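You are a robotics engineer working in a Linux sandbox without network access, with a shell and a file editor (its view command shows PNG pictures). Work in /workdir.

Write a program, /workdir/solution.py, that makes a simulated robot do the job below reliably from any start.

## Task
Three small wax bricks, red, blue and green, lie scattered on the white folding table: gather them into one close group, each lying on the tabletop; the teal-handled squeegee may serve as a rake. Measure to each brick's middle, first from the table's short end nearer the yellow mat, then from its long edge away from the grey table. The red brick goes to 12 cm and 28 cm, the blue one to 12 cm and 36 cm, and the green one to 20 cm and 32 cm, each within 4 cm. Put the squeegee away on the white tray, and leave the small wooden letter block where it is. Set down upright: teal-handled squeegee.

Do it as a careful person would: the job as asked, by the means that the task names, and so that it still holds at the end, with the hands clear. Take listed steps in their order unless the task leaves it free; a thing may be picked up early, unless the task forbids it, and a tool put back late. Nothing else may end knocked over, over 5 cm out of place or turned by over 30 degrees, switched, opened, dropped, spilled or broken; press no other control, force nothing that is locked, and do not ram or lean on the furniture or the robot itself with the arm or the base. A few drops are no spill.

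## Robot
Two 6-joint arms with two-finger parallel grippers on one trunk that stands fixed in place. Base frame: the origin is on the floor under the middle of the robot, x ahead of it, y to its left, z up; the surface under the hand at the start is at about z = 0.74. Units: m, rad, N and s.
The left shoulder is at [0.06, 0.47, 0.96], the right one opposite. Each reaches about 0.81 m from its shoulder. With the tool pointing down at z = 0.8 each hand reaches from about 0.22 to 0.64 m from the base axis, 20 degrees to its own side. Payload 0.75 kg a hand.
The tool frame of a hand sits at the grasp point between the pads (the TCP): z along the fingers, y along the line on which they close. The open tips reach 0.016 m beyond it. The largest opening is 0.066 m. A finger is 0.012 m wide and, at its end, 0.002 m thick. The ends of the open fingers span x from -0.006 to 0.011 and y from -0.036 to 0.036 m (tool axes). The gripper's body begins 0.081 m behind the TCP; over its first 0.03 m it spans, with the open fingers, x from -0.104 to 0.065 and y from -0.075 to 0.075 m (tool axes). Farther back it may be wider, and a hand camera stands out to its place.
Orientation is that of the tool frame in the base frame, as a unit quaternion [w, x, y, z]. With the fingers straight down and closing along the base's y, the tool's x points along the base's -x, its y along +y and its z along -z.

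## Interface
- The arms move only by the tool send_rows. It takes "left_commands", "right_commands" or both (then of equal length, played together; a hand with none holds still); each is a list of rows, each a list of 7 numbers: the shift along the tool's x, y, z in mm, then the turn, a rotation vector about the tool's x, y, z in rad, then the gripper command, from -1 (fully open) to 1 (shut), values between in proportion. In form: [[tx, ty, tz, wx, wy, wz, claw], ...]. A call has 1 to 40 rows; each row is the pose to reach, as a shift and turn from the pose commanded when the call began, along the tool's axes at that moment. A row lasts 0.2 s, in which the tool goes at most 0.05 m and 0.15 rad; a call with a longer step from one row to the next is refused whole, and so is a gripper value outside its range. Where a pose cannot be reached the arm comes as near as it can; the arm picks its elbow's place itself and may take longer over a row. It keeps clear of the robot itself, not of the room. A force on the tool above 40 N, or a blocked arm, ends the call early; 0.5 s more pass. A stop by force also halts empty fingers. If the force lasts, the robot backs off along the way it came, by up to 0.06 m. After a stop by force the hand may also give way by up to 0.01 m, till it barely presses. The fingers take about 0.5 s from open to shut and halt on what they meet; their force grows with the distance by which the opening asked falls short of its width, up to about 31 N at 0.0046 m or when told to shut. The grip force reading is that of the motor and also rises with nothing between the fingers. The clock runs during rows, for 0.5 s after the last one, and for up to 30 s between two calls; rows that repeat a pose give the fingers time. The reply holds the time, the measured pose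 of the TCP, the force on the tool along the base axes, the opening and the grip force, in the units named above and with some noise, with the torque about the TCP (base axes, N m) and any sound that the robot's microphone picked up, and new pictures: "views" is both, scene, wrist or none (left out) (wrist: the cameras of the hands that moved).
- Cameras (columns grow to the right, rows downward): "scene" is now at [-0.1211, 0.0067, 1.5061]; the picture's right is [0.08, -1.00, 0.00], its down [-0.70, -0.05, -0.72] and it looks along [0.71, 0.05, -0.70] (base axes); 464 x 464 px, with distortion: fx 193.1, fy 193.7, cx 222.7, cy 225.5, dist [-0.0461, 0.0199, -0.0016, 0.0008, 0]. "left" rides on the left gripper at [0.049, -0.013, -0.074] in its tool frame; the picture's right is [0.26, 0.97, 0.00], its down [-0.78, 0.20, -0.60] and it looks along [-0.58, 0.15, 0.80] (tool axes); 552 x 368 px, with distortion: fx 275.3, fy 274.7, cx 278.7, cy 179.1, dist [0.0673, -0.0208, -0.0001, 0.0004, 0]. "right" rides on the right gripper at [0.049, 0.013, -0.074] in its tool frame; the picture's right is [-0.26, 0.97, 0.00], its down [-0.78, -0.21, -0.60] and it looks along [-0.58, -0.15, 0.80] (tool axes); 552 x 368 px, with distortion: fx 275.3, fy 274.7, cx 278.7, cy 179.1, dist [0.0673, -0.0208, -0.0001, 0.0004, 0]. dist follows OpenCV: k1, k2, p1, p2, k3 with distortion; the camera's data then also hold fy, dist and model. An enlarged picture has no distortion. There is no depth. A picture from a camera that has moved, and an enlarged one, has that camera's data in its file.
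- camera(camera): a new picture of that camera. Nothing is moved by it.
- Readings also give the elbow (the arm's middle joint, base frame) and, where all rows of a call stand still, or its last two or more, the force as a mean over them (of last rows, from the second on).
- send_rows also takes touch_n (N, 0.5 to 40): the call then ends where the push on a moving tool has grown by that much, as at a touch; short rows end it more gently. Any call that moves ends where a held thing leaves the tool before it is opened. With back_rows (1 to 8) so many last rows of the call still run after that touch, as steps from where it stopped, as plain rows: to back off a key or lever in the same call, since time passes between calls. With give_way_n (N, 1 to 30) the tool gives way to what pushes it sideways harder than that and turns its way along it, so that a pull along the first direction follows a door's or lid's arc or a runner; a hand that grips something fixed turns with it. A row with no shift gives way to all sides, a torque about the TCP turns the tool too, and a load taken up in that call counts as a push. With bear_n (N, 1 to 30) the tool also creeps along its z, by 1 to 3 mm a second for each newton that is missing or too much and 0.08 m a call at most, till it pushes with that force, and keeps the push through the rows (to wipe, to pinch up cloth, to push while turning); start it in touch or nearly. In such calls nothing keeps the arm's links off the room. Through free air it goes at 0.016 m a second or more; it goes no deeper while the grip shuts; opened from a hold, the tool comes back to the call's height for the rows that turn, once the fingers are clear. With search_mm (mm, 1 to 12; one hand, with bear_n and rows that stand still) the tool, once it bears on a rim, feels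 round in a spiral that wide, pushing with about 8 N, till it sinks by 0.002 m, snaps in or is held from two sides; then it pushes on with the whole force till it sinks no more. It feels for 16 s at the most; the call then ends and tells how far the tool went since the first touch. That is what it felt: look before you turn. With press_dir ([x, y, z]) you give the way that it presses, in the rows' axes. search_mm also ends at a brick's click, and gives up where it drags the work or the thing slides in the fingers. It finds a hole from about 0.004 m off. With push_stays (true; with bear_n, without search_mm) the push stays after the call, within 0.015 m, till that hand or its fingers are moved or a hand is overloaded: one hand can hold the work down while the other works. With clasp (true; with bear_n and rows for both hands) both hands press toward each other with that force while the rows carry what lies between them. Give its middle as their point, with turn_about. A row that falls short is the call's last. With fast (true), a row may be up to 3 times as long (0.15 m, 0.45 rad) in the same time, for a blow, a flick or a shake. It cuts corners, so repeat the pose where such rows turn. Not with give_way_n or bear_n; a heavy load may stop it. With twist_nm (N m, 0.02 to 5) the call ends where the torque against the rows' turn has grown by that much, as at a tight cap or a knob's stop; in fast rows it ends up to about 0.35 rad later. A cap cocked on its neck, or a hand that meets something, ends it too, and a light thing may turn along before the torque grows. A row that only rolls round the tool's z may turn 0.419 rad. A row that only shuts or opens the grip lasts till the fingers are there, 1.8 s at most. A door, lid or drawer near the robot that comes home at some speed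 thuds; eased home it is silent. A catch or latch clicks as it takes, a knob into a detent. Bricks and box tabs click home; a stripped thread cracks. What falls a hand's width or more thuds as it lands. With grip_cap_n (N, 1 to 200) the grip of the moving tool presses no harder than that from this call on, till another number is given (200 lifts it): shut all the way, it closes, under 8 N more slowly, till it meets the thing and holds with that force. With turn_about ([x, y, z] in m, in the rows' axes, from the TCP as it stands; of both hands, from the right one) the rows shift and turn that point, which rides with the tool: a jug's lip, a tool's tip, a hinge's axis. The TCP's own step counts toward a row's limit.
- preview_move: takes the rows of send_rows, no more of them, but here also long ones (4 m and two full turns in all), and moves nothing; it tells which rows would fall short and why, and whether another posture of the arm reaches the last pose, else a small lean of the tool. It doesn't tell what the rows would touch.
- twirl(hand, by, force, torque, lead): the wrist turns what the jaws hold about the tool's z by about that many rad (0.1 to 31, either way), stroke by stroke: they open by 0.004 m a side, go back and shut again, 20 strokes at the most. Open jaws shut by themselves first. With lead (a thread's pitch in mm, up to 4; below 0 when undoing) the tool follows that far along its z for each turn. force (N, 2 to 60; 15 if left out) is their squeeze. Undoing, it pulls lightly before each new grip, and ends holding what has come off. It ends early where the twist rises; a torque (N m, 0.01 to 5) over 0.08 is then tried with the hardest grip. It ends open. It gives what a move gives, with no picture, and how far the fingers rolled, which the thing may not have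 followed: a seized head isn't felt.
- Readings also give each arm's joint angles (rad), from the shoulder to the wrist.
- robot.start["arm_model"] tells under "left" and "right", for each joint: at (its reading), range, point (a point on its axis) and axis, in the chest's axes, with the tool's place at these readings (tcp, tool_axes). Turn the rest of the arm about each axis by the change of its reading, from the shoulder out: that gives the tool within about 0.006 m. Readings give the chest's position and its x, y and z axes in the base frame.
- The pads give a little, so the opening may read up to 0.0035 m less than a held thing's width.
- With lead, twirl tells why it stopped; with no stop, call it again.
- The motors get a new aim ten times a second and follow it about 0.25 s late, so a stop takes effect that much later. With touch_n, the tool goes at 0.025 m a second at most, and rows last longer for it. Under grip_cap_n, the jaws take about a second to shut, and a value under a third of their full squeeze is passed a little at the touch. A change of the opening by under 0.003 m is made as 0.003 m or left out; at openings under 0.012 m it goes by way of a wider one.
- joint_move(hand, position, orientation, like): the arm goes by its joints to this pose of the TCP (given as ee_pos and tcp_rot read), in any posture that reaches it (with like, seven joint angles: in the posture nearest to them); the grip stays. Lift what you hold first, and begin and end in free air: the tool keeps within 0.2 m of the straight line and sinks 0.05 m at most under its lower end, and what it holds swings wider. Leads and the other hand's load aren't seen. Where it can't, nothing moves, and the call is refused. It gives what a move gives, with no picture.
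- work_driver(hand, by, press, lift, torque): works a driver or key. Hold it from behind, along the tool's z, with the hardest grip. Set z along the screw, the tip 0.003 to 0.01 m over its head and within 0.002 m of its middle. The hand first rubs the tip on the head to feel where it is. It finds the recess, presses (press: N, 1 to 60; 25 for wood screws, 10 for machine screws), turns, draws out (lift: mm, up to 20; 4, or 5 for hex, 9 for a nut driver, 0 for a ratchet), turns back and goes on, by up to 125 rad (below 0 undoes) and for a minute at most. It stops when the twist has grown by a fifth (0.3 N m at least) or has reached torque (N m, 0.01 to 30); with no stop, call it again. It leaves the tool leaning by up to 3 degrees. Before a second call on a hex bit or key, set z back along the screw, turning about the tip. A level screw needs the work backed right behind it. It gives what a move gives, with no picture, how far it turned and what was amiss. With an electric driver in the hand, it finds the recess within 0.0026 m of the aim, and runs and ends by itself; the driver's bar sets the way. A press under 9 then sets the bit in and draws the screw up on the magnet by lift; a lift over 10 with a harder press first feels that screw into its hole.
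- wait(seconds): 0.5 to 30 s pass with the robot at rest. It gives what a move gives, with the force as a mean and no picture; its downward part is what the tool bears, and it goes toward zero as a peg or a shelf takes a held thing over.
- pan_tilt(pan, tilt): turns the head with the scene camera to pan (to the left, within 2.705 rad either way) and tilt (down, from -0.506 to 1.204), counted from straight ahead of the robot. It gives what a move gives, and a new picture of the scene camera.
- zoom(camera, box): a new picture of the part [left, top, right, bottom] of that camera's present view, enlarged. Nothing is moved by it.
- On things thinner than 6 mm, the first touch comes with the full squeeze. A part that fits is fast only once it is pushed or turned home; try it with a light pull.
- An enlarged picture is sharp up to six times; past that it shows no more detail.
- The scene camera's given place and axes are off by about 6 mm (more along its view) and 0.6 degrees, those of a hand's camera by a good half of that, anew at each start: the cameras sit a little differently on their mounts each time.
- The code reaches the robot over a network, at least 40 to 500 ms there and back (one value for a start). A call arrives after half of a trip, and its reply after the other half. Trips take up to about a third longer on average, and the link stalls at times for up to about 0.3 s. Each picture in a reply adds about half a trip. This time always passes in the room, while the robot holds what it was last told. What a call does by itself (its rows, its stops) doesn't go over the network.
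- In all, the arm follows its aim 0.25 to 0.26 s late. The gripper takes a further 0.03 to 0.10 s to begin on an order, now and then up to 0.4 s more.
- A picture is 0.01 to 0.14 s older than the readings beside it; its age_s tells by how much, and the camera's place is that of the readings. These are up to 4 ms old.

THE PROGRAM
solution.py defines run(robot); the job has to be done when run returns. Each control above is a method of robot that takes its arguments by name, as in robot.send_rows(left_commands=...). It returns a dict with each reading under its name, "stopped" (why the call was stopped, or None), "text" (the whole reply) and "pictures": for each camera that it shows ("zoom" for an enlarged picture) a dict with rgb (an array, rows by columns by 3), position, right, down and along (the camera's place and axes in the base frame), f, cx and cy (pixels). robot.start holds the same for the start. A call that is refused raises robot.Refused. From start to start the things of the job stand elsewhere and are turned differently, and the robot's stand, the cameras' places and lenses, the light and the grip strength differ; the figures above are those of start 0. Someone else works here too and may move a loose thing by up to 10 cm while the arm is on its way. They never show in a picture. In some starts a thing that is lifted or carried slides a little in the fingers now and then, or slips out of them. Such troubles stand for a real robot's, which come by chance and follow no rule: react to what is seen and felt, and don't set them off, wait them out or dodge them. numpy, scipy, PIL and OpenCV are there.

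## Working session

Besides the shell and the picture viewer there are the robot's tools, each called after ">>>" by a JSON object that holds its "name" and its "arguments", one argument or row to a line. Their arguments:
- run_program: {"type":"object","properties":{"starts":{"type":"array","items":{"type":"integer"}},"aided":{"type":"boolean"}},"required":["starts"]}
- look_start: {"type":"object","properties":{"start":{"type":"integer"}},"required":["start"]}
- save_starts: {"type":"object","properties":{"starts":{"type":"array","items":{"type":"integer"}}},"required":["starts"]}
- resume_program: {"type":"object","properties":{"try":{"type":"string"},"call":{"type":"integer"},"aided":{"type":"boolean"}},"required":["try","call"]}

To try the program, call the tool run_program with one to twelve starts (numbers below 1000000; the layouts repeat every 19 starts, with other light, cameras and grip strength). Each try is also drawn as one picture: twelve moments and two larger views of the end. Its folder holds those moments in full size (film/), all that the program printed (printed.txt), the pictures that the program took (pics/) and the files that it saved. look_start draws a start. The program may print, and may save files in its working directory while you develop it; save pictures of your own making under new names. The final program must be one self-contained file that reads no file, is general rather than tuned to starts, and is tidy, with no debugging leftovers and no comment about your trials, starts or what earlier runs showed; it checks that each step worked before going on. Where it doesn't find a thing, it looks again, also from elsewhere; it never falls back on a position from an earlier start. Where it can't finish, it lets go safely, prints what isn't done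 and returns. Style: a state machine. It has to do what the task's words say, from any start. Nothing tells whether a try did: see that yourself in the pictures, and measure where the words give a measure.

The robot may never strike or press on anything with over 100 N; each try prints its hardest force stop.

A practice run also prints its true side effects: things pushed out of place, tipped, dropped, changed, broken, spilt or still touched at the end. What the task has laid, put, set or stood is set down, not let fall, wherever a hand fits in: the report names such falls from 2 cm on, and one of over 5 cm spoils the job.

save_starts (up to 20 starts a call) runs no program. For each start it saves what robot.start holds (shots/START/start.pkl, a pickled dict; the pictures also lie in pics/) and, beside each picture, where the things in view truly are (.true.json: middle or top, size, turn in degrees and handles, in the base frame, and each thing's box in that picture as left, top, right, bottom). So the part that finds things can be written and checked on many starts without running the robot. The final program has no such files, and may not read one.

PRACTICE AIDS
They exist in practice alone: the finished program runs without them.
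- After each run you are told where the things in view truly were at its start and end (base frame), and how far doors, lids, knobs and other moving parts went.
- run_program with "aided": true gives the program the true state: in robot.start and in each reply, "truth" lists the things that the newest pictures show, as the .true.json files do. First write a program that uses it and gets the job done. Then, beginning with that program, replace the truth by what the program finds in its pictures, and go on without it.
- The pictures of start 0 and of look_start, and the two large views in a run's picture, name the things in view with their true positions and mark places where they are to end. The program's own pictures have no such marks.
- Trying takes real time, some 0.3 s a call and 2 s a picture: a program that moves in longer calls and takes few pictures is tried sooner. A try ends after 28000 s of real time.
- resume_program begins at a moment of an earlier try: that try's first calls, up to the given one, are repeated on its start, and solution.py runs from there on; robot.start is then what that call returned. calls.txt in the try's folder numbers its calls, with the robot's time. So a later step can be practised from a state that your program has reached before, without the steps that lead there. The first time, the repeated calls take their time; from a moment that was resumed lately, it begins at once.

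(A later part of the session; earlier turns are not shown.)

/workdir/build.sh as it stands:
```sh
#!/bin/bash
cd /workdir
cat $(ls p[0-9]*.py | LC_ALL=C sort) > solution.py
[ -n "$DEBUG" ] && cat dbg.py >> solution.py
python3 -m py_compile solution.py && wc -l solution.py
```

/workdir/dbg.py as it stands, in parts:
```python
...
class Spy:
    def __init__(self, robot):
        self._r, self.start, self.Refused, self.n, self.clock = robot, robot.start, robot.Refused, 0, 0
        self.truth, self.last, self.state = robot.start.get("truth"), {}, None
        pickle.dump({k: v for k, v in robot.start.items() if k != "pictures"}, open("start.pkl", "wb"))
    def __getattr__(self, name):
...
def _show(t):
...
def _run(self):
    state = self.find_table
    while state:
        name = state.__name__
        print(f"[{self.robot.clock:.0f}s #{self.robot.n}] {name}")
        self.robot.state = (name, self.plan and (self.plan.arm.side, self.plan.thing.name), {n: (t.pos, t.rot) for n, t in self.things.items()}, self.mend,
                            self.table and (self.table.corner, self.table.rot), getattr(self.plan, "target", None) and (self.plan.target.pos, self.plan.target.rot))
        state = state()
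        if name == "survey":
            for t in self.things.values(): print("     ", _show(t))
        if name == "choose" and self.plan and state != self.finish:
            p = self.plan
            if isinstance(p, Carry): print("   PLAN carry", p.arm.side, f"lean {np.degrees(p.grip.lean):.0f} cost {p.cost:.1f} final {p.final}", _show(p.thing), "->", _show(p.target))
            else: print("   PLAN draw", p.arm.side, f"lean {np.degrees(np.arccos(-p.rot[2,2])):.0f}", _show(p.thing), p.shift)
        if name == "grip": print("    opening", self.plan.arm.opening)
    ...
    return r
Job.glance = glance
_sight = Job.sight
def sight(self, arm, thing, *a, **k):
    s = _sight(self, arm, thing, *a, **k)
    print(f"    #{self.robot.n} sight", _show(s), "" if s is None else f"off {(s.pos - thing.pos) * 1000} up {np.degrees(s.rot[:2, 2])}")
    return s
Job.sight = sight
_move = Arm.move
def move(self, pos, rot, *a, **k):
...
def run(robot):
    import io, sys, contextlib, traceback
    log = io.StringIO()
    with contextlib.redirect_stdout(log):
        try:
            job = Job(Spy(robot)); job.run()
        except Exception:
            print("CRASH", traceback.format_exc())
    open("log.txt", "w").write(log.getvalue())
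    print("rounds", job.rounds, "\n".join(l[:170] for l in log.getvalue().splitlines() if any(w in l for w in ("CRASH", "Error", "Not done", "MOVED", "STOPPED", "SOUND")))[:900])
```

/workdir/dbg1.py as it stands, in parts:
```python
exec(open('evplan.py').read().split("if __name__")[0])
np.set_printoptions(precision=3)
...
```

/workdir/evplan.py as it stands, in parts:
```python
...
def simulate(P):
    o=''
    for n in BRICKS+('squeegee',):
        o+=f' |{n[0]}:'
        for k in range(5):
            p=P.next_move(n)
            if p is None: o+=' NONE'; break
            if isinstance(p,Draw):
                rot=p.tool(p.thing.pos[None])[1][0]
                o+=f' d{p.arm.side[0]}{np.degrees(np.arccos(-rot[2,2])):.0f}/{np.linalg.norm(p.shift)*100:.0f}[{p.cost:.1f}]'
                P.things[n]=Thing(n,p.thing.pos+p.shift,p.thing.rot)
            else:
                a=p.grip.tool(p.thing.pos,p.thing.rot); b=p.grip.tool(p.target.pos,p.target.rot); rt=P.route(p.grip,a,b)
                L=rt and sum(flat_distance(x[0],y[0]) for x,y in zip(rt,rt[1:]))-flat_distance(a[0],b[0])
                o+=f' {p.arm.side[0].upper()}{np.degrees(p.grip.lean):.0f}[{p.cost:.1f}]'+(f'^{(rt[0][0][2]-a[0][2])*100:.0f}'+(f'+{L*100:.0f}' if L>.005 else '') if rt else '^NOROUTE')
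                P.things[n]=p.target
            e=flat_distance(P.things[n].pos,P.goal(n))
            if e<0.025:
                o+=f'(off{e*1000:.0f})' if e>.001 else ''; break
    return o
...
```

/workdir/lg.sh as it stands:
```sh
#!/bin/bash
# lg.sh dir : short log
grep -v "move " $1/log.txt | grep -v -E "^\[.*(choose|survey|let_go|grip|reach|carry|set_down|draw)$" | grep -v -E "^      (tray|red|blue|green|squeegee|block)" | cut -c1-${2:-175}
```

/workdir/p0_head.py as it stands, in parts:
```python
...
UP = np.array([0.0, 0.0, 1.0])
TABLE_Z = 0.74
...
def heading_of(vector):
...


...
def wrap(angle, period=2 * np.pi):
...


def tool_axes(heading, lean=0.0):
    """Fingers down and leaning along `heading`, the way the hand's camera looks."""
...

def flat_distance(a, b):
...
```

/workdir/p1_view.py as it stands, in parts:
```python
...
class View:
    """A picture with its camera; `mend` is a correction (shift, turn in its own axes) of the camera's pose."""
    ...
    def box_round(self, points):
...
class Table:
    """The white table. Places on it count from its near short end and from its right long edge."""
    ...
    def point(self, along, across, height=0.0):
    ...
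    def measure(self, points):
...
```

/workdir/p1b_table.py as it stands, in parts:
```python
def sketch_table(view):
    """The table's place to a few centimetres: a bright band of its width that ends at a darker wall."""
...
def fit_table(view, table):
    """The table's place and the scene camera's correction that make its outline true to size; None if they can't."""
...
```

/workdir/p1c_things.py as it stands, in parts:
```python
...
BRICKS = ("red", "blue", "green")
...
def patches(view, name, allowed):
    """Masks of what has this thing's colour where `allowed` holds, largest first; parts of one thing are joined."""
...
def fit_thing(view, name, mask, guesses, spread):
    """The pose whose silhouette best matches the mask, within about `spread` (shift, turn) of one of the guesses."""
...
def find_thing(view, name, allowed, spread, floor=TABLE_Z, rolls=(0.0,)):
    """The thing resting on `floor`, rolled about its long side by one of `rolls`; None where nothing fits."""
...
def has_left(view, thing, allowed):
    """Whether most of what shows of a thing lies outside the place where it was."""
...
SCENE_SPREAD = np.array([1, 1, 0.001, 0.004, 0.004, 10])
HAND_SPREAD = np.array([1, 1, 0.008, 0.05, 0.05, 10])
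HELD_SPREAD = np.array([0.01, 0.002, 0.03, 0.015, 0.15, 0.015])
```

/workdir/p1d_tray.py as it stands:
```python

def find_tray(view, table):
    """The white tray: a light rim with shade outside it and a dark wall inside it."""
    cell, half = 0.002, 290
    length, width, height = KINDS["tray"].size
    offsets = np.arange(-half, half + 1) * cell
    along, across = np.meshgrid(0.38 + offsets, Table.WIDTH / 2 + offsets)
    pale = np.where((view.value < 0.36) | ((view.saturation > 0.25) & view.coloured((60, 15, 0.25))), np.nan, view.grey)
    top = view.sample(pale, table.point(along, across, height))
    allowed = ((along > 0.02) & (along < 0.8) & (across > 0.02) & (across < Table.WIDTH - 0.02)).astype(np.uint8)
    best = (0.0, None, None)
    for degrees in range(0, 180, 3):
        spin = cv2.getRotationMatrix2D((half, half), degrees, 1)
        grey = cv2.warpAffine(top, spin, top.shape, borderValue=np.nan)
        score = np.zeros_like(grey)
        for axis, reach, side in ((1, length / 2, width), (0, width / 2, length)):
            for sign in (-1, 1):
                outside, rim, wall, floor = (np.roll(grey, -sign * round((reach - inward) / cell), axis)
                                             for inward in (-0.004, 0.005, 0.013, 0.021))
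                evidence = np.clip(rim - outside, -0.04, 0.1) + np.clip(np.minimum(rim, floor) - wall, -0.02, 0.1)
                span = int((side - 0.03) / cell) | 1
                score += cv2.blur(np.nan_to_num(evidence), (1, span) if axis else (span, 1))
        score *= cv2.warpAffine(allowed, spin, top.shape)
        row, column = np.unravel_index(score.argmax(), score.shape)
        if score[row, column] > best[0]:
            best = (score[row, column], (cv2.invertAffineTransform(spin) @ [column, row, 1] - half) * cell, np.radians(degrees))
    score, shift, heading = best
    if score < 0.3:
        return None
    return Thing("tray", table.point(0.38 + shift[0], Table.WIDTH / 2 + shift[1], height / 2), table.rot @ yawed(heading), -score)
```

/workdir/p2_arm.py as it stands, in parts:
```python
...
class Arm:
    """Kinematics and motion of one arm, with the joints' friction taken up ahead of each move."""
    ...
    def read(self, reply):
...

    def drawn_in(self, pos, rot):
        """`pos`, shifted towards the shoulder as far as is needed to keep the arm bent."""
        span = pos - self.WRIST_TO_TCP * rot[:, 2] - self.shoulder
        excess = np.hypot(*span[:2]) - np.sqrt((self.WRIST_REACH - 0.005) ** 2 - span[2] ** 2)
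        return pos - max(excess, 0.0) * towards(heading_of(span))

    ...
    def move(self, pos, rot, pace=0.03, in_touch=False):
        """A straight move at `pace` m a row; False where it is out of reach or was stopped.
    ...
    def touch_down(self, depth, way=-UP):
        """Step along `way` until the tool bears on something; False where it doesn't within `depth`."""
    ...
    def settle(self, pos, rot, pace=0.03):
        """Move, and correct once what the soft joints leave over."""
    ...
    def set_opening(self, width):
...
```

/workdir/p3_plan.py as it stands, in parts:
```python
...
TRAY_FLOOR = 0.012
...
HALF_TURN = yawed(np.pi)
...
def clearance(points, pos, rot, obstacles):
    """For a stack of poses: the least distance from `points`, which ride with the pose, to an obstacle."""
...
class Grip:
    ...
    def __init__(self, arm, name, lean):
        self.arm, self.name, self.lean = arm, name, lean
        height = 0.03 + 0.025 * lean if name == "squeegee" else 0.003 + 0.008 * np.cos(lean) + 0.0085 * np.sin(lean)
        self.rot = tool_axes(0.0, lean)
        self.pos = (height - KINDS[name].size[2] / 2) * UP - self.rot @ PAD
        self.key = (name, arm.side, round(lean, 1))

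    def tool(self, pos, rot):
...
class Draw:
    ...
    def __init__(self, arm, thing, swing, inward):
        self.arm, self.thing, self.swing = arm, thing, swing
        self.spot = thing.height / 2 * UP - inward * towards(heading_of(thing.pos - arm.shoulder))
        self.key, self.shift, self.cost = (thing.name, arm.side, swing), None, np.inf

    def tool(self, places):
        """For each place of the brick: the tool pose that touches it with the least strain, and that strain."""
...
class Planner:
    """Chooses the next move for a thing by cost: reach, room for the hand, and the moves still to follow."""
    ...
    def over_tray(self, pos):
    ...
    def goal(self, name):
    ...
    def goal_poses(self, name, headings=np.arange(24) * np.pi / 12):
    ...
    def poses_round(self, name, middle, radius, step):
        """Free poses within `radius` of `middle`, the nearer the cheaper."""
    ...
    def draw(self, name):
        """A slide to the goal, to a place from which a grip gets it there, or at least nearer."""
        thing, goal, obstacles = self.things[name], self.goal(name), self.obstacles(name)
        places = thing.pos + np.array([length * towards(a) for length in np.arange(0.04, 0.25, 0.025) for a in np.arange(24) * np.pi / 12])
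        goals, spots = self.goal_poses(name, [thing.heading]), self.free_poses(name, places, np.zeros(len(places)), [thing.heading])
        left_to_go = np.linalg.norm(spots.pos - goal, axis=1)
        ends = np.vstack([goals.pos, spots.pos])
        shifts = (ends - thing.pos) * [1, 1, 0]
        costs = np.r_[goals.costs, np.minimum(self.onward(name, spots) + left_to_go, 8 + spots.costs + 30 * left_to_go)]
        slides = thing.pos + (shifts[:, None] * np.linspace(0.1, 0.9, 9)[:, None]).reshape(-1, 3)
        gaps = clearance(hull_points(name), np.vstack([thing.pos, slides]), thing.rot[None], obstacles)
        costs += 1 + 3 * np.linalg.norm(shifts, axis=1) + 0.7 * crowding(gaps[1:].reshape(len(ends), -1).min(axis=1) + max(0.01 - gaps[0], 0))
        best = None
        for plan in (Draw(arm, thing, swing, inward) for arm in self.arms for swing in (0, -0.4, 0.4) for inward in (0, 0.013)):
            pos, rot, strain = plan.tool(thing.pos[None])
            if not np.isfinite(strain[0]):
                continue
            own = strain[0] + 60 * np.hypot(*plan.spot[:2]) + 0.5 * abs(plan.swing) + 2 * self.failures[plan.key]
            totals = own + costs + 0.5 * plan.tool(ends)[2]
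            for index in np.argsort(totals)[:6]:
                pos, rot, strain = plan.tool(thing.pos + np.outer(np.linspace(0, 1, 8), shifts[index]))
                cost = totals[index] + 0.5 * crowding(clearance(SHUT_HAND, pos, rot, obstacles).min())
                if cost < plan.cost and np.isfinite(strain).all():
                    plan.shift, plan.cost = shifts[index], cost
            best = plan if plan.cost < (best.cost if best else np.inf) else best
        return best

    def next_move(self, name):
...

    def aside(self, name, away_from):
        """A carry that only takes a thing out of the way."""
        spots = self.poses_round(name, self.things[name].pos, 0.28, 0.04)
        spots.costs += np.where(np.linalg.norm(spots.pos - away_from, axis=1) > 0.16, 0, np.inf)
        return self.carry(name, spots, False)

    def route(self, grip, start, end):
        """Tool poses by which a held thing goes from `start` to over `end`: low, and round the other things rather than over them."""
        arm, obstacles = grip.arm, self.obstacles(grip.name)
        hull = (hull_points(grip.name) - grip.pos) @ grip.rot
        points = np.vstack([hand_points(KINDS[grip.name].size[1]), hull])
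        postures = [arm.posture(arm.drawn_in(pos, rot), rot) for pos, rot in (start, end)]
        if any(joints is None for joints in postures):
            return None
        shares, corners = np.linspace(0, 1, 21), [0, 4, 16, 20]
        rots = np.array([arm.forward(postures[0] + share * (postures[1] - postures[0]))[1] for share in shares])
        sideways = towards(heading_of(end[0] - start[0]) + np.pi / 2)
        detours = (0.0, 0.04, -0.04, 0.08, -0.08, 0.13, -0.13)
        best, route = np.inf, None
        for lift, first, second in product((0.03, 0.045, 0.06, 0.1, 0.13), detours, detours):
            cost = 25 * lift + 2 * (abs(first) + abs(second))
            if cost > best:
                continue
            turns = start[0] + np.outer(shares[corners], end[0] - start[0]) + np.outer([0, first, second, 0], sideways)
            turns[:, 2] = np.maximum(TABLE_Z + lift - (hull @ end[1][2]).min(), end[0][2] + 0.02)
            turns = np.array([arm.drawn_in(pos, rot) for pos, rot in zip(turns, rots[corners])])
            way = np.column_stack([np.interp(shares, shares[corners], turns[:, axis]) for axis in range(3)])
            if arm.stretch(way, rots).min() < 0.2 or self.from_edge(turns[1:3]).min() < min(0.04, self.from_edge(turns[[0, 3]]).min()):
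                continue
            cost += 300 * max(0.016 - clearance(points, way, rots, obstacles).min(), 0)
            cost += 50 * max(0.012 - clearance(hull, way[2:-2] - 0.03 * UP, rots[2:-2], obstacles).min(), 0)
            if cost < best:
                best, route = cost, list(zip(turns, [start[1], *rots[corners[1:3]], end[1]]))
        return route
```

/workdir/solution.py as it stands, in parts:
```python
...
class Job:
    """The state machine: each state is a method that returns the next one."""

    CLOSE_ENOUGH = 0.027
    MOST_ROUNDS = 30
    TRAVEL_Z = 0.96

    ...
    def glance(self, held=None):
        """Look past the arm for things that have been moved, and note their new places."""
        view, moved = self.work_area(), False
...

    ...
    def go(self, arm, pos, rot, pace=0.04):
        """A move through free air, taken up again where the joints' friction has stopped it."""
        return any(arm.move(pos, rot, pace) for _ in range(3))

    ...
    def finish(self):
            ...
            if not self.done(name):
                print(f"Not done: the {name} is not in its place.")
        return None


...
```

```bash
cd /workdir && python3 - <<'EOF'
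s=open('p3_plan.py').read()
s=s.replace("costs += 1 + 3 * np.linalg.norm(shifts, axis=1)","costs += 1 + 4 * np.linalg.norm(shifts, axis=1)")
s=s.replace("cost += 50 * max(0.012","cost += 20 * max(0.012")
s=s.replace('''    def route(self, grip, start, end):
        """Tool poses by which a held thing goes from `start` to over `end`: low, and round the other things rather than over them."""
''','''    def retarget(self, plan, give_up):
        """A new place for a thing in the hand: its goal as things stand now, else the nearest free spot."""
        name, (pos, rot) = plan.thing.name, plan.grip.held()
        cost, target = self.place(plan.grip, self.goal_poses(name), rot) if plan.final and not give_up else (np.inf, None)
        if not np.isfinite(cost):
            spots = self.poses_round(name, pos, 0.15, 0.025)
            spots.costs += 30 * np.linalg.norm(spots.pos - pos, axis=1) + 5 * (1 - spots.rot[:, :, 0] @ rot[:, 0])
            plan.final, (cost, target) = False, self.place(plan.grip, spots, rot)
        if np.isfinite(cost):
            plan.target = target

    def route(self, grip, start, end, leg):
        """Tool poses about `leg` apart by which a held thing goes from `start` to over `end`: low, and round things rather than over them."""
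''')
s=s.replace('''                best, route = cost, list(zip(turns, [start[1], *rots[corners[1:3]], end[1]]))
''','''                legs = np.r_[0, np.cumsum(np.linalg.norm(np.diff(way, axis=0), axis=1))] // leg
                best, route = cost, [(way[i], rots[i]) for i in range(len(way)) if i in corners or legs[i] > legs[i - 1]]
''')
s=s.replace('''    def aside(self, name, away_from):
        """A carry that only takes a thing out of the way."""
''','''    def in_the_way(self, name, place, movable, within):
        """The movable thing, other than the named one, that is nearest to `place` and within that distance."""
        gaps = {other: self.things[other].clearance(place) for other in movable if other != name}
        return min((other for other in gaps if gaps[other] < within), key=gaps.get, default=None)

    def aside(self, name, away_from):
        """A carry that only takes a thing out of the way."""
''')
open('p3_plan.py','w').write(s)
s=open('evplan.py').read()
s=s.replace("P.route(p.grip,a,b)","P.route(p.grip,a,b,1)")
open('evplan.py','w').write(s)

s=open('p2_arm.py').read()
s=s.replace('''    def drawn_in(self, pos, rot):''','''    def drawn_in(self, pos, rot, strained=False):''')
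s=s.replace("np.sqrt((self.WRIST_REACH - 0.005) ** 2","np.sqrt((self.WRIST_REACH + (0.013 if strained else -0.005)) ** 2")
open('p2_arm.py','w').write(s)

s=open('p1d_tray.py').read()
s=s.replace('''def find_tray(view, table):
    """The white tray: a light rim with shade outside it and a dark wall inside it."""
''','''def find_tray(view, table, known=None):
    """The white tray: a light rim with shade outside it and a dark wall inside it.

    Where it is `known` to have stood, less of it needs to show."""
''')
s=s.replace('''    allowed = ((along > 0.02) & (along < 0.8) & (across > 0.02) & (across < Table.WIDTH - 0.02)).astype(np.uint8)
''','''    weight = ((along > 0.02) & (along < 0.8) & (across > 0.02) & (across < Table.WIDTH - 0.02)).astype(np.float32)
    if known:
        weight *= 1 + (np.linalg.norm(table.point(along, across, height / 2) - known.pos, axis=-1) < 0.012)
''')
s=s.replace("cv2.warpAffine(allowed, spin","cv2.warpAffine(weight, spin")
open('p1d_tray.py','w').write(s)
EOF
cat > p4_job.py <<'EOF'


# ------------------------------------------------------------------- the job

class Job:
    """The state machine: each state is a method that returns the next one."""

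    TO_MOVE = BRICKS + ("squeegee",)
    CLOSE_ENOUGH = 0.024
    MOST_ROUNDS = 30
    TRAVEL_Z = 0.96

    def __init__(self, robot):
        self.robot = robot
        self.arms = [Arm(robot, side) for side in ("left", "right")]
        self.overview = self.table = self.mend = self.planner = self.plan = None
        self.things = {}
        self.offset = np.zeros(3)  # from where the scene camera sees a thing to where the arm's readings put it
        self.rounds = 0

    def run(self):
        state = self.find_table
        while state:
            state = state()

    # -- looking

    def zoom(self, points):
        box = self.overview.box_round(points)
        return View(self.robot.zoom(camera="scene", box=box)["pictures"]["zoom"], self.mend)

    def work_area(self):
        return self.zoom(self.table.point(np.array([0.0, 0.0, 0.8, 0.8]), np.array([-0.04, 0.78, -0.04, 0.78])))

    def hand_view(self, arm):
        return View(self.robot.camera(camera=arm.side)["pictures"][arm.side])

    def on_table(self, place):
        along, across, _ = self.table.measure(place)
        return -0.02 < along < 0.88 and -0.05 < across < Table.WIDTH

    def floor_at(self, place):
        return TABLE_Z + TRAY_FLOOR * self.planner.over_tray(place)

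    def locate(self, view, name, spread=SCENE_SPREAD):
        if name == "tray":
            return find_tray(view, self.table, self.things.get(name))
        thing = find_thing(view, name, self.on_table, spread)
        if thing and self.planner.over_tray(thing.pos):
            thing = find_thing(view, name, self.on_table, spread, self.floor_at(thing.pos))
        return thing

    def glance(self, held=None):
        """Look past the arm for things that have been moved, and note their new places."""
        view, moved = self.work_area(), False
        for name, thing in self.things.items():
            if name == "tray" or (name != held and has_left(view, thing, self.on_table)):
                seen = self.locate(view, name)
                if seen and flat_distance(seen.pos, thing.pos) > 0.012:
                    self.things[name], moved = seen, True
        return moved

    def sight(self, arm, thing, doubt):
        """The thing as the hand's camera sees it, in the frame of that arm's readings; None if it isn't as expected."""
        floor = thing.pos[2] - thing.height / 2
        seen = find_thing(self.hand_view(arm), thing.name, lambda place: flat_distance(place, thing.pos) < 0.12, HAND_SPREAD, floor)
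        if seen and seen.rot[:, 0] @ thing.rot[:, 0] < 0:
            seen.rot = seen.rot @ HALF_TURN
        return seen if seen and flat_distance(seen.pos, thing.pos) < doubt and abs(wrap(seen.heading - thing.heading)) < 0.3 else None

    def slid_by(self, grip):
        """Look at the thing in the fingers and update the grip; how far it has slid down."""
        view, (pos, rot) = self.hand_view(grip.arm), grip.held()
        guesses = [(pos - drop * UP, rot) for drop in (0.0, 0.015, 0.03, 0.045)]
        fits = [fit_thing(view, grip.name, mask, guesses, HELD_SPREAD) for mask in patches(view, grip.name, lambda place: True)[:1]]
        if not fits or not fits[0] or fits[0].misfit > 0.15:
            return 0.0
        held = fits[0]
        grip.pos, grip.rot = held.rot.T @ (grip.arm.pos - held.pos), held.rot.T @ grip.arm.rot
        return pos[2] - held.pos[2]

    # -- moving

    def go(self, arm, pos, rot, pace=0.04):
        """A move through free air, taken up again where the joints' friction has stopped it."""
        return any(arm.move(pos, rot, pace) for _ in range(3))

    def park(self, arm):
        home = np.array([0.34, arm.shoulder[1], 1.02])
        if np.linalg.norm(arm.pos - home) < 0.03:
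            return
        if arm.pos[2] < 0.85:
            self.go(arm, arm.drawn_in(arm.pos - 0.03 * arm.rot[:, 2] + 0.05 * UP, arm.rot), arm.rot, 0.025)
        if arm.pos[2] < self.TRAVEL_Z:
            rot = tool_axes(heading_of(-arm.rot[:, 0]))
            self.go(arm, arm.drawn_in(np.r_[arm.pos[:2], self.TRAVEL_Z], rot), rot)
        arm.claw = -1.0
        self.go(arm, home, tool_axes(0.0))

    def hover(self, arm, pos, rot):
        """From the parked pose to a pose over the table."""
        upright = tool_axes(heading_of(-rot[:, 0]))
        return (self.go(arm, arm.drawn_in(np.r_[pos[:2], self.TRAVEL_Z], upright), upright)
                and self.go(arm, arm.drawn_in(pos, rot), rot))

    def holding(self):
        return -0.006 < self.plan.arm.opening - self.plan.thing.size[1] < 0.004

    def done(self, name):
        thing = self.things.get(name)
        if not thing or (name == "squeegee" and "tray" not in self.things):
            return False
        return flat_distance(thing.pos, self.planner.goal(name)) < self.CLOSE_ENOUGH

    # -- states

    def find_table(self):
        for arm in self.arms:
            self.park(arm)
        for pan, tilt in ((0.0, 0.9), (0.1, 0.8), (-0.1, 0.95)):
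            self.overview = View(self.robot.pan_tilt(pan=pan, tilt=tilt)["pictures"]["scene"])
            sketch = sketch_table(self.overview)
            corners = sketch and sketch.point(np.array([-0.05, -0.05, 2.1, 2.1]), np.array([-0.06, 0.8, -0.06, 0.8]))
            fit = sketch and fit_table(self.zoom(corners), sketch)
            if fit:
                self.table, self.mend = fit
                self.planner = Planner(self.arms, self.table, self.things)
                return self.survey
        return self.finish

    def survey(self):
        for arm in self.arms:
            self.park(arm)
        view = self.work_area()
        for name in ("tray", "block") + self.TO_MOVE:
            before, seen = self.things.get(name), self.locate(view, name)
            if before and seen and flat_distance(before.pos, seen.pos) > 0.02:
                self.planner.forgive(name)
            if seen:
                self.things[name] = seen
            elif name != "block":
                self.things.pop(name, None)
        return self.choose

    def choose(self):
        self.rounds += 1
        pending = [name for name in self.TO_MOVE if name in self.things and not self.done(name)]
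        self.plan = self.planner.next_plan(pending) if self.rounds <= self.MOST_ROUNDS else None
        if not self.plan:
            return self.finish
        self.planner.failures[self.plan.key] += 1
        return self.reach if isinstance(self.plan, Carry) else self.touch

    def reach(self):
        """Bring the open fingers round the thing, steering by the hand's camera."""
        grip, arm, thing = self.plan.grip, self.plan.arm, self.plan.thing
        far, near = (0.12, 0.075) if thing.name == "squeegee" else (0.10, 0.045)
        pos, rot = grip.tool(thing.pos, thing.rot)
        if not self.hover(arm, pos - far * rot[:, 2], rot) or self.glance():
            return self.survey
        for back, doubt in ((near, 0.05), (0.012, 0.02)):
            thing = self.sight(arm, thing, doubt)
            if not thing:
                return self.survey
            pos, rot = grip.tool(thing.pos, thing.rot)
            if not arm.settle(arm.drawn_in(pos - back * rot[:, 2], rot, strained=True), rot, 0.02):
                return self.survey
        if arm.touch_down(0.012, rot[:, 2]):
            arm.move(arm.pos + 0.002 * UP, rot, in_touch=True)
        self.offset = (thing.pos - self.plan.thing.pos) * [1, 1, 0.5]
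        return self.grip

    def grip(self):
        self.plan.arm.set_opening(0.0)
        if not self.holding():
            return self.let_go
        self.slid_by(self.plan.grip)
        return self.carry

    def carry(self):
        plan, grip, arm = self.plan, self.plan.grip, self.plan.arm
        watched = grip.name == "squeegee"
        route = self.planner.route(grip, (arm.pos - self.offset, arm.rot), grip.tool(plan.target.pos, plan.target.rot), 0.04 if watched else 1)
        for pos, rot in route or []:
            pos = arm.drawn_in(pos + self.offset, rot, strained=True)
            any(arm.move(pos, rot, 0.02) or not self.holding() for _ in range(3))
            if not self.holding():
                return self.survey
            if watched and self.slid_by(grip) > 0.012:
                self.planner.retarget(plan, give_up=True)
                return self.carry
        if self.glance(grip.name):
            self.planner.retarget(plan, give_up=False)
            return self.carry
        return self.set_down

    def set_down(self):
        plan, arm = self.plan, self.plan.arm
        pos, rot = plan.grip.tool(plan.target.pos + self.offset, plan.target.rot)
        arm.move(arm.drawn_in(pos + 0.012 * UP, rot, strained=True), rot, 0.012)
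        if self.holding():
            arm.touch_down(0.045)
        return self.let_go if self.holding() else self.survey

    def let_go(self):
        arm = self.plan.arm
        arm.set_opening(self.plan.thing.size[1] + 0.016)
        arm.move(arm.pos - 0.008 * arm.rot[:, 2], arm.aim[1], 0.012, in_touch=True)
        return self.survey

    def touch(self):
        """Set the shut fingertips on a brick."""
        plan, arm, thing = self.plan, self.plan.arm, self.plan.thing
        (pos,), (rot,), _ = plan.tool(thing.pos[None])
        if not self.hover(arm, pos + 0.07 * UP - 0.03 * rot[:, 2], rot) or self.glance():
            return self.survey
        for height, doubt in ((0.035, 0.05), (0.01, 0.02)):
            thing = self.sight(arm, thing, doubt)
            if not thing:
                return self.survey
            (place,), (axes,), (strain,) = plan.tool(thing.pos[None])
            pos, rot = (place, axes) if np.isfinite(strain) else (thing.pos + plan.spot - rot @ plan.EDGE, rot)
            if height < 0.02:
                arm.set_opening(0.0)
            if not arm.move(arm.drawn_in(pos + height * UP, rot, strained=True), rot, 0.02):
                return self.survey
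        self.offset = thing.pos - plan.thing.pos
        if arm.touch_down(0.03):
            return self.slide
        return self.survey

    def slide(self):
        plan, arm = self.plan, self.plan.arm
        shares = np.linspace(0, 1, int(np.linalg.norm(plan.shift) / 0.05) + 2)[1:]
        for pos, rot, strain in zip(*plan.tool(plan.thing.pos + self.offset + np.outer(shares, plan.shift))):
            press = np.interp(flat_distance(pos, arm.shoulder), (0.4, 0.6), (0.004, 0.008))
            if not (np.isfinite(strain) and arm.move(np.r_[pos[:2], arm.pos[2] - press], rot, 0.012, in_touch=True)):
                break
        arm.move(arm.drawn_in(arm.pos + 0.015 * UP, arm.aim[1], strained=True), arm.aim[1], in_touch=True)
        return self.survey

    def finish(self):
        for arm in self.arms:
            self.park(arm)
        for name in self.TO_MOVE:
            if not self.done(name):
                print(f"Not done: the {name} is not in its place.")
        return None


def run(robot):
    Job(robot).run()
EOF
python3 - <<'EOF'
s=open('/workdir/p3_plan.py').read()
s=s.replace('''    def retarget(self''','''    def next_plan(self, pending):
        """The bricks first, clearing away what hinders them; then the squeegee."""
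        bricks = [name for name in pending if name in BRICKS]
        blockers = {name: self.in_the_way(name, self.goal(name), pending, 0.035) for name in bricks}
        for name in bricks:
            plan = not blockers[name] and self.next_move(name)
            if plan:
                return plan
        for name in bricks:
            place = self.goal(name) if blockers[name] else self.things[name].pos
            blocker = self.in_the_way(name, place, pending, 0.1)
            plan = blocker and self.aside(blocker, place)
            if plan:
                return plan
        return self.next_move("squeegee") if "squeegee" in pending and "tray" in self.things else None

    def forgive(self, name):
        self.failures = Counter({key: count for key, count in self.failures.items() if key[0] != name})

    def retarget(self''')
s=s.replace("self.key, self.shift, self.cost = (thing.name, arm.side, swing), None, np.inf","self.key, self.shift, self.cost = (thing.name, arm.side, \"draw\", swing), None, np.inf")
open('/workdir/p3_plan.py','w').write(s)
s=open('/workdir/dbg.py').read()
s=s.replace('''f"lean {np.degrees(np.arccos(-p.rot[2,2])):.0f}", _show(p.thing), p.shift)''','''f"lean {np.degrees(np.arccos(-p.tool(p.thing.pos[None])[1][0][2,2])):.0f} cost {p.cost:.1f}", _show(p.thing), p.shift)''')
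s=s.replace("Job.glance = glance\n",'''Job.glance = glance
_slid = Job.slid_by
def slid_by(self, grip):
    r = _slid(self, grip)
    print(f"    #{self.robot.n} {'SLID' if r > 0.012 else 'held'} {r * 1000:.0f} grip {grip.pos * 1000}")
    return r
Job.slid_by = slid_by
''')
s=s.replace('"STOPPED", "SOUND")','"STOPPED", "SOUND", "SLID")').replace("l[:170] for l","l[:130] for l")
open('/workdir/dbg.py','w').write(s)
EOF
sed -i 's/(choose|survey|let_go|grip|reach|carry|set_down|draw)/(choose|survey|let_go|grip|reach|carry|set_down|touch|slide)/; s/grep -v "move "/grep -v -E "move |held "/' lg.sh; DEBUG=1 ./build.sh
```

```text
1198 solution.py
```

>>> {"name": "run_program", "arguments": {
  "starts": [39,42,47,45],
  "aided": true
}}

```text
start 39: the program ran to its end; ended at 710 s after 419 calls; force stops 0; side effects: squeegee tipped; picture: runs/010_start39/film.png
truly, at the start (base frame, m): encaustic wax cake middle [0.589, 0.079, 0.749], turned 56.0 degrees; white folding table top [1.04, 0.05, 0.74], turned 180.0 degrees; encaustic wax cake middle [0.602, -0.242, 0.749], turned -164.0 degrees; encaustic wax cake middle [0.588, 0.256, 0.749], turned -50.0 degrees; teal-handled squeegee middle [0.515, -0.156, 0.775], turned 11.0 degrees; gesso tray middle [0.436, 0.255, 0.749], turned 75.0 degrees; paint jar lid middle [0.519, 0.488, 0.9], turned 114.0 degrees; paint jar middle [0.519, 0.488, 0.865], turned 114.0 degrees; paint jar lid middle [0.52, 0.488, 0.817], turned 105.0 degrees; paint jar middle [0.52, 0.488, 0.782], turned 105.0 degrees; paint jar lid middle [0.427, 0.555, 0.9], turned 114.0 degrees; paint jar middle [0.427, 0.555, 0.865], turned 114.0 degrees; paint jar lid middle [0.428, 0.555, 0.817], turned 105.0 degrees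; paint jar middle [0.428, 0.555, 0.782], turned 105.0 degrees; wood type letter A middle [0.722, -0.13, 0.751], turned 180.0 degrees; paint jar lid middle [0.552, 0.602, 0.9], turned 114.0 degrees
truly, at the end (base frame, m): encaustic wax cake middle [0.337, -0.003, 0.749], turned -57.0 degrees; white folding table top [1.04, 0.05, 0.74], turned 180.0 degrees; encaustic wax cake middle [0.251, -0.038, 0.749], turned -107.0 degrees; encaustic wax cake middle [0.246, 0.05, 0.749], turned 108.0 degrees; teal-handled squeegee middle [0.41, 0.277, 0.774], turned -170.0 degrees; gesso tray middle [0.437, 0.255, 0.749], turned 75.0 degrees; paint jar lid middle [0.427, 0.555, 0.9], turned 114.0 degrees; paint jar middle [0.427, 0.555, 0.865], turned 114.0 degrees; paint jar lid middle [0.519, 0.488, 0.9], turned 114.0 degrees; paint jar lid middle [0.428, 0.555, 0.817], turned 105.0 degrees; paint jar middle [0.519, 0.488, 0.865], turned 114.0 degrees; paint jar lid middle [0.52, 0.488, 0.817], turned 105.0 degrees; paint jar middle [0.428, 0.555, 0.782], turned 105.0 degrees; paint jar lid middle [0.552, 0.602, 0.9], turned 114.0 degrees; paint jar middle [0.552, 0.602, 0.865], turned 114.0 degrees; paint jar middle [0.52, 0.488, 0.782], turned 105.0 degrees
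rounds 31 Not done: the squeegee is not in its place.

start 42: the program ran to its end; ended at 467 s after 255 calls; force stops 0; side effects: none; picture: runs/010_start42/film.png
truly, at the start (base frame, m): encaustic wax cake middle [0.595, -0.059, 0.749], turned 73.0 degrees; white folding table top [1.19, 0.1, 0.74], turned 180.0 degrees; encaustic wax cake middle [0.53, -0.153, 0.749], turned 166.0 degrees; encaustic wax cake middle [0.68, 0.16, 0.749], turned -69.0 degrees; teal-handled squeegee middle [0.393, -0.217, 0.775], turned 84.0 degrees; gesso tray middle [0.419, 0.294, 0.749], turned -144.0 degrees; wood type letter A middle [0.757, -0.08, 0.751], turned 180.0 degrees
truly, at the end (base frame, m): encaustic wax cake middle [0.595, -0.059, 0.749], turned 73.0 degrees; white folding table top [1.19, 0.1, 0.74], turned 180.0 degrees; encaustic wax cake middle [0.394, 0.013, 0.749], turned 164.0 degrees; encaustic wax cake middle [0.404, 0.105, 0.749], turned -89.0 degrees; teal-handled squeegee middle [0.393, -0.217, 0.775], turned 84.0 degrees; gesso tray middle [0.419, 0.294, 0.749], turned -144.0 degrees; paint jar lid middle [0.577, 0.605, 0.9], turned 114.0 degrees; paint jar middle [0.577, 0.605, 0.865], turned 114.0 degrees; paint jar lid middle [0.578, 0.605, 0.817], turned 105.0 degrees; paint jar lid middle [0.669, 0.538, 0.9], turned 114.0 degrees; paint jar middle [0.578, 0.605, 0.782], turned 105.0 degrees; paint jar middle [0.669, 0.538, 0.865], turned 114.0 degrees; paint jar lid middle [0.67, 0.538, 0.817], turned 105.0 degrees; paint jar middle [0.67, 0.538, 0.782], turned 105.0 degrees; paint jar lid middle [0.702, 0.652, 0.9], turned 114.0 degrees; paint jar lid middle [0.52, 0.8, 0.809], turned 160.0 degrees
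rounds 31 Not done: the green is not in its place.
Not done: the squeegee is not in its place.

start 47: the program ran to its end; ended at 442 s after 240 calls; force stops 0; side effects: none; picture: runs/010_start47/film.png
truly, at the start (base frame, m): encaustic wax cake middle [0.637, -0.081, 0.749], turned 95.0 degrees; white folding table top [1.24, -0.051, 0.74], turned 180.0 degrees; encaustic wax cake middle [0.461, -0.326, 0.749], turned -159.0 degrees; encaustic wax cake middle [0.659, 0.107, 0.749], turned -64.0 degrees; teal-handled squeegee middle [0.447, -0.214, 0.775], turned 174.0 degrees; gesso tray middle [0.396, 0.161, 0.749], turned 20.0 degrees; wood type letter A middle [0.73, -0.277, 0.751], turned 180.0 degrees
truly, at the end (base frame, m): encaustic wax cake middle [0.637, -0.081, 0.749], turned 95.0 degrees; white folding table top [1.24, -0.051, 0.74], turned 180.0 degrees; encaustic wax cake middle [0.47, -0.136, 0.749], turned -177.0 degrees; encaustic wax cake middle [0.659, 0.107, 0.749], turned -64.0 degrees; teal-handled squeegee middle [0.447, -0.214, 0.775], turned 174.0 degrees; gesso tray middle [0.396, 0.161, 0.749], turned 20.0 degrees; paint jar lid middle [0.627, 0.455, 0.9], turned 114.0 degrees; paint jar middle [0.627, 0.455, 0.865], turned 114.0 degrees; paint jar lid middle [0.628, 0.455, 0.817], turned 105.0 degrees; paint jar lid middle [0.57, 0.65, 0.809], turned 160.0 degrees; paint jar middle [0.628, 0.455, 0.782], turned 105.0 degrees; paint jar middle [0.57, 0.65, 0.778], turned 160.0 degrees; paint jar lid middle [0.719, 0.388, 0.9], turned 114.0 degrees; flat paint brush middle [0.37, 0.79, 0.745], turned -177.0 degrees; paint jar middle [0.719, 0.388, 0.865], turned 114.0 degrees; paint jar lid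 middle [0.752, 0.502, 0.9], turned 114.0 degrees
rounds 31 Not done: the blue is not in its place.
Not done: the green is not in its place.
Not done: the squeegee is not in its place.

start 45: the program ran to its end; ended at 490 s after 266 calls; force stops 0; side effects: none; picture: runs/010_start45/film.png
truly, at the start (base frame, m): encaustic wax cake middle [0.691, -0.217, 0.749], turned 31.0 degrees; white folding table top [1.14, -0.15, 0.74], turned -180.0 degrees; encaustic wax cake middle [0.513, -0.461, 0.749], turned -74.0 degrees; encaustic wax cake middle [0.486, -0.052, 0.749], turned -125.0 degrees; teal-handled squeegee middle [0.297, -0.359, 0.775], turned -24.0 degrees; gesso tray middle [0.362, 0.144, 0.749], turned -6.0 degrees; wood type letter A middle [0.63, -0.309, 0.751], turned -180.0 degrees; paint jar lid middle [0.619, 0.288, 0.9], turned 114.0 degrees; paint jar lid middle [0.527, 0.355, 0.9], turned 114.0 degrees; paint jar middle [0.619, 0.288, 0.865], turned 114.0 degrees; paint jar middle [0.527, 0.355, 0.865], turned 114.0 degrees; paint jar lid middle [0.62, 0.288, 0.817], turned 105.0 degrees; paint jar lid middle [0.528, 0.355, 0.817], turned 105.0 degrees; paint jar middle [0.62, 0.288, 0.782], turned 105.0 degrees; paint jar middle [0.528, 0.355, 0.782], turned 105.0 degrees
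truly, at the end (base frame, m): encaustic wax cake middle [0.691, -0.217, 0.749], turned 31.0 degrees; white folding table top [1.14, -0.15, 0.74], turned -180.0 degrees; encaustic wax cake middle [0.342, -0.232, 0.749], turned -85.0 degrees; encaustic wax cake middle [0.349, -0.15, 0.749], turned -165.0 degrees; teal-handled squeegee middle [0.297, -0.359, 0.775], turned -24.0 degrees; gesso tray middle [0.362, 0.144, 0.749], turned -6.0 degrees; paint jar lid middle [0.527, 0.355, 0.9], turned 114.0 degrees; paint jar lid middle [0.47, 0.55, 0.809], turned 160.0 degrees; paint jar middle [0.527, 0.355, 0.865], turned 114.0 degrees; paint jar middle [0.47, 0.55, 0.778], turned 160.0 degrees; paint jar lid middle [0.528, 0.355, 0.817], turned 105.0 degrees; paint jar middle [0.528, 0.355, 0.782], turned 105.0 degrees; paint jar lid middle [0.652, 0.402, 0.9], turned 114.0 degrees; paint jar lid middle [0.619, 0.288, 0.9], turned 114.0 degrees; flat paint brush middle [0.27, 0.69, 0.745], turned -177.0 degrees; paint jar middle [0.652, 0.402, 0.865], turned 114.0 degrees
rounds 31 Not done: the green is not in its place.
Not done: the squeegee is not in its place.
```

```bash
cd /workdir; grep -n -m1 -A14 "PLAN draw" runs/010_start47/log.txt | cut -c1-160; echo; ./lg.sh runs/010_start39 150 | sed -n 1,50p
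```

```text
53:   PLAN draw left lean 44 cost 6.1 blue [0.668 0.111 0.749] hd 26 tilt 0.0 mis 0.12 [-0.189 -0.154  0.   ]
54-[50s #37] touch
55-      #38 move left [0.522 0.197 0.96 ] ok True err [ 1.   2.8 -2.6] str 0.573 F [-20.9, 12.1, -7.3] op 0.0659
56-      #39 move left [0.647 0.123 0.869] ok True err [ 0.2 -1.7 -0.8] str 0.545 F [-18.6, 10.5, 2.3] op 0.0659
57-    #41 sight None 
58-[56s #41] survey
59-      #42 move left [0.522 0.196 0.96 ] ok True err [ 2.2 -1.3 -2.4] str 0.573 F [-19.2, 11.5, -5.7] op 0.0659
60-      #43 move left [0.34 0.47 1.02] ok True err [ 1.  -0.2  2. ] str 0.382 F [12.7, -1.3, 1.7] op 0.0659
61-      tray [0.4   0.165 0.749] hd 111 tilt 0.0 mis -1.36
62-      block [ 0.738 -0.274  0.751] hd 91 tilt 0.0 mis 0.16
63-      red [ 0.477 -0.132  0.749] hd 93 tilt 0.0 mis 0.19
64-      blue [0.668 0.111 0.749] hd 25 tilt 0.0 mis 0.12
65-      green [ 0.645 -0.078  0.749] hd 3 tilt 0.0 mis 0.16
66-      squeegee [ 0.455 -0.212  0.775] hd -7 tilt 0.1 mis 0.12
67-[62s #44] choose

[0s #0] find_table
   PLAN carry right lean 15 cost 1.5 final True red [ 0.597 -0.25   0.749] hd 106 tilt 0.0 mis 0.00 -> red [ 0.239 -0.045  0.749] hd 165 tilt 0.0 mis 
    #12 sight red [ 0.603 -0.246  0.731] hd 107 tilt 4.1 mis 0.02 off [  6.426   3.228 -18.356] up [-1.178  3.968]
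    #14 sight None 
   PLAN draw right lean 24 cost 3.9 red [ 0.654 -0.273  0.749] hd 110 tilt 0.0 mis 0.13 [-0.09  0.    0.  ]
    #23 sight None 
   PLAN draw right lean 26 cost 4.1 red [ 0.654 -0.273  0.749] hd 110 tilt 0.0 mis 0.13 [-0.09  0.    0.  ]
    #30 sight red [ 0.667 -0.266  0.741] hd 113 tilt 2.1 mis 0.03 off [13.016  6.985 -7.599] up [-1.663  1.341]
    #32 sight red [ 0.664 -0.258  0.742] hd 113 tilt 2.9 mis 0.01 off [-3.289  7.325  0.727] up [-2.512  1.427]
   PLAN carry right lean 15 cost 0.5 final True red [ 0.565 -0.267  0.749] hd 114 tilt 0.0 mis 0.00 -> red [ 0.239 -0.045  0.749] hd 165 tilt 0.0 mis 
    #49 sight red [ 0.57  -0.265  0.731] hd 115 tilt 4.9 mis 0.02 off [  5.652   2.468 -17.548] up [-2.428  4.236]
    #51 sight red [ 0.569 -0.258  0.734] hd 116 tilt 4.5 mis 0.01 off [-1.527  6.794  2.141] up [-2.323  3.855]
    opening 0.0429
   PLAN carry left lean 15 cost 3.5 final True blue [0.584 0.252 0.749] hd 39 tilt 0.0 mis 0.00 -> blue [0.239 0.049 0.749] hd -165 tilt 0.0 mis 0.00
    #81 sight blue [0.592 0.262 0.752] hd 39 tilt 1.8 mis 0.03 off [8.047 9.416 3.207] up [ 0.044 -1.793]
    #83 sight blue [0.591 0.259 0.75 ] hd 39 tilt 2.8 mis 0.02 off [-0.899 -3.033 -2.358] up [-0.345 -2.82 ]
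    opening 0.0429
   PLAN carry left lean 35 cost 3.5 final True green [0.585 0.074 0.749] hd -33 tilt 0.0 mis 0.00 -> green [ 0.324 -0.     0.749] hd -150 tilt 0.0 mis
    #115 sight green [0.591 0.074 0.743] hd -36 tilt 3.0 mis 0.03 off [ 6.874 -0.246 -6.259] up [-0.373 -2.999]
    #117 sight green [0.591 0.073 0.744] hd -36 tilt 3.4 mis 0.02 off [-0.768 -1.064  1.398] up [-0.529 -3.36 ]
    opening 0.0429
   PLAN carry right lean 12 cost 3.0 final False squeegee [ 0.51  -0.162  0.775] hd 10 tilt 0.0 mis 0.00 -> squeegee [ 0.425 -0.025  0.775] hd 100 til
    #148 sight squeegee [ 0.524 -0.155  0.767] hd 12 tilt 1.1 mis 0.03 off [13.891  7.151 -7.618] up [-0.475  0.978]
    #151 sight squeegee [ 0.52  -0.152  0.766] hd 12 tilt 1.6 mis 0.02 off [-3.603  3.249 -0.915] up [-1.261  0.941]
    opening 0.0315
   PLAN carry left lean 24 cost 1.0 final True squeegee [ 0.43  -0.03   0.775] hd -81 tilt 0.0 mis 0.00 -> squeegee [0.429 0.252 0.787] hd 18 tilt 0.0
    #194 sight squeegee [ 0.44  -0.025  0.762] hd -83 tilt 3.8 mis 0.03 off [  9.8     5.521 -12.545] up [-2.376 -2.898]
    #196 sight squeegee [ 0.437 -0.027  0.766] hd -83 tilt 3.8 mis 0.02 off [-2.923 -2.437  3.375] up [-0.468 -3.729]
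    opening 0.0315
   PLAN carry left lean 12 cost 1.0 final True squeegee [0.396 0.279 0.787] hd 3 tilt 0.0 mis 0.00 -> squeegee [0.429 0.252 0.787] hd 18 tilt 0.0 mis 
    #239 sight None 
   PLAN carry left lean 0 cost 1.4 final True squeegee [0.396 0.279 0.787] hd 3 tilt 0.0 mis 0.00 -> squeegee [0.429 0.252 0.787] hd 18 tilt 0.0 mis 0
    #246 sight squeegee [0.37  0.279 0.823] hd 7 tilt 8.2 mis 0.03 off [-26.419  -0.087  35.632] up [-3.305  7.526]
    #248 sight None 
   PLAN carry left lean 12 cost 3.0 final True squeegee [0.379 0.274 0.787] hd 3 tilt 0.0 mis 0.00 -> squeegee [0.429 0.252 0.787] hd 18 tilt 0.0 mis 
    #255 sight squeegee [0.334 0.272 0.836] hd 8 tilt 2.3 mis 0.09 off [-44.821  -2.208  49.101] up [-1.468 -1.739]
    #257 sight None 
   PLAN carry left lean 0 cost 3.4 final True squeegee [0.396 0.279 0.787] hd 3 tilt 0.0 mis 0.00 -> squeegee [0.429 0.252 0.787] hd 18 tilt 0.0 mis 0
    #264 sight squeegee [0.371 0.278 0.821] hd 8 tilt 8.2 mis 0.03 off [-25.629  -0.489  33.715] up [-2.788  7.696]
    #266 sight None 
   PLAN carry left lean 12 cost 5.0 final True squeegee [0.378 0.273 0.787] hd 4 tilt 0.0 mis 0.00 -> squeegee [0.429 0.252 0.787] hd 18 tilt 0.0 mis 
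    #273 sight squeegee [0.333 0.272 0.836] hd 8 tilt 2.3 mis 0.08 off [-44.806  -1.29   48.709] up [-1.36  -1.844]
    #275 sight None 
   PLAN carry left lean 0 cost 5.4 final True squeegee [0.378 0.273 0.787] hd 4 tilt 0.0 mis 0.00 -> squeegee [0.429 0.252 0.787] hd 18 tilt 0.0 mis 0
    #282 sight squeegee [0.366 0.277 0.819] hd 7 tilt 8.4 mis 0.19 off [-11.366   4.101  31.892] up [-3.208  7.693]
    #284 sight None 
   PLAN carry left lean 12 cost 7.0 final True squeegee [0.396 0.279 0.787] hd 3 tilt 0.0 mis 0.00 -> squeegee [0.429 0.252 0.787] hd 18 tilt 0.0 mis 
    #291 sight None 
   PLAN carry left lean 0 cost 7.4 final True squeegee [0.396 0.279 0.787] hd 3 tilt 0.0 mis 0.00 -> squeegee [0.429 0.252 0.787] hd 18 tilt 0.0 mis 0
    #298 sight squeegee [0.369 0.278 0.823] hd 7 tilt 7.4 mis 0.03 off [-27.068  -0.591  35.81 ] up [-2.961  6.772]
```

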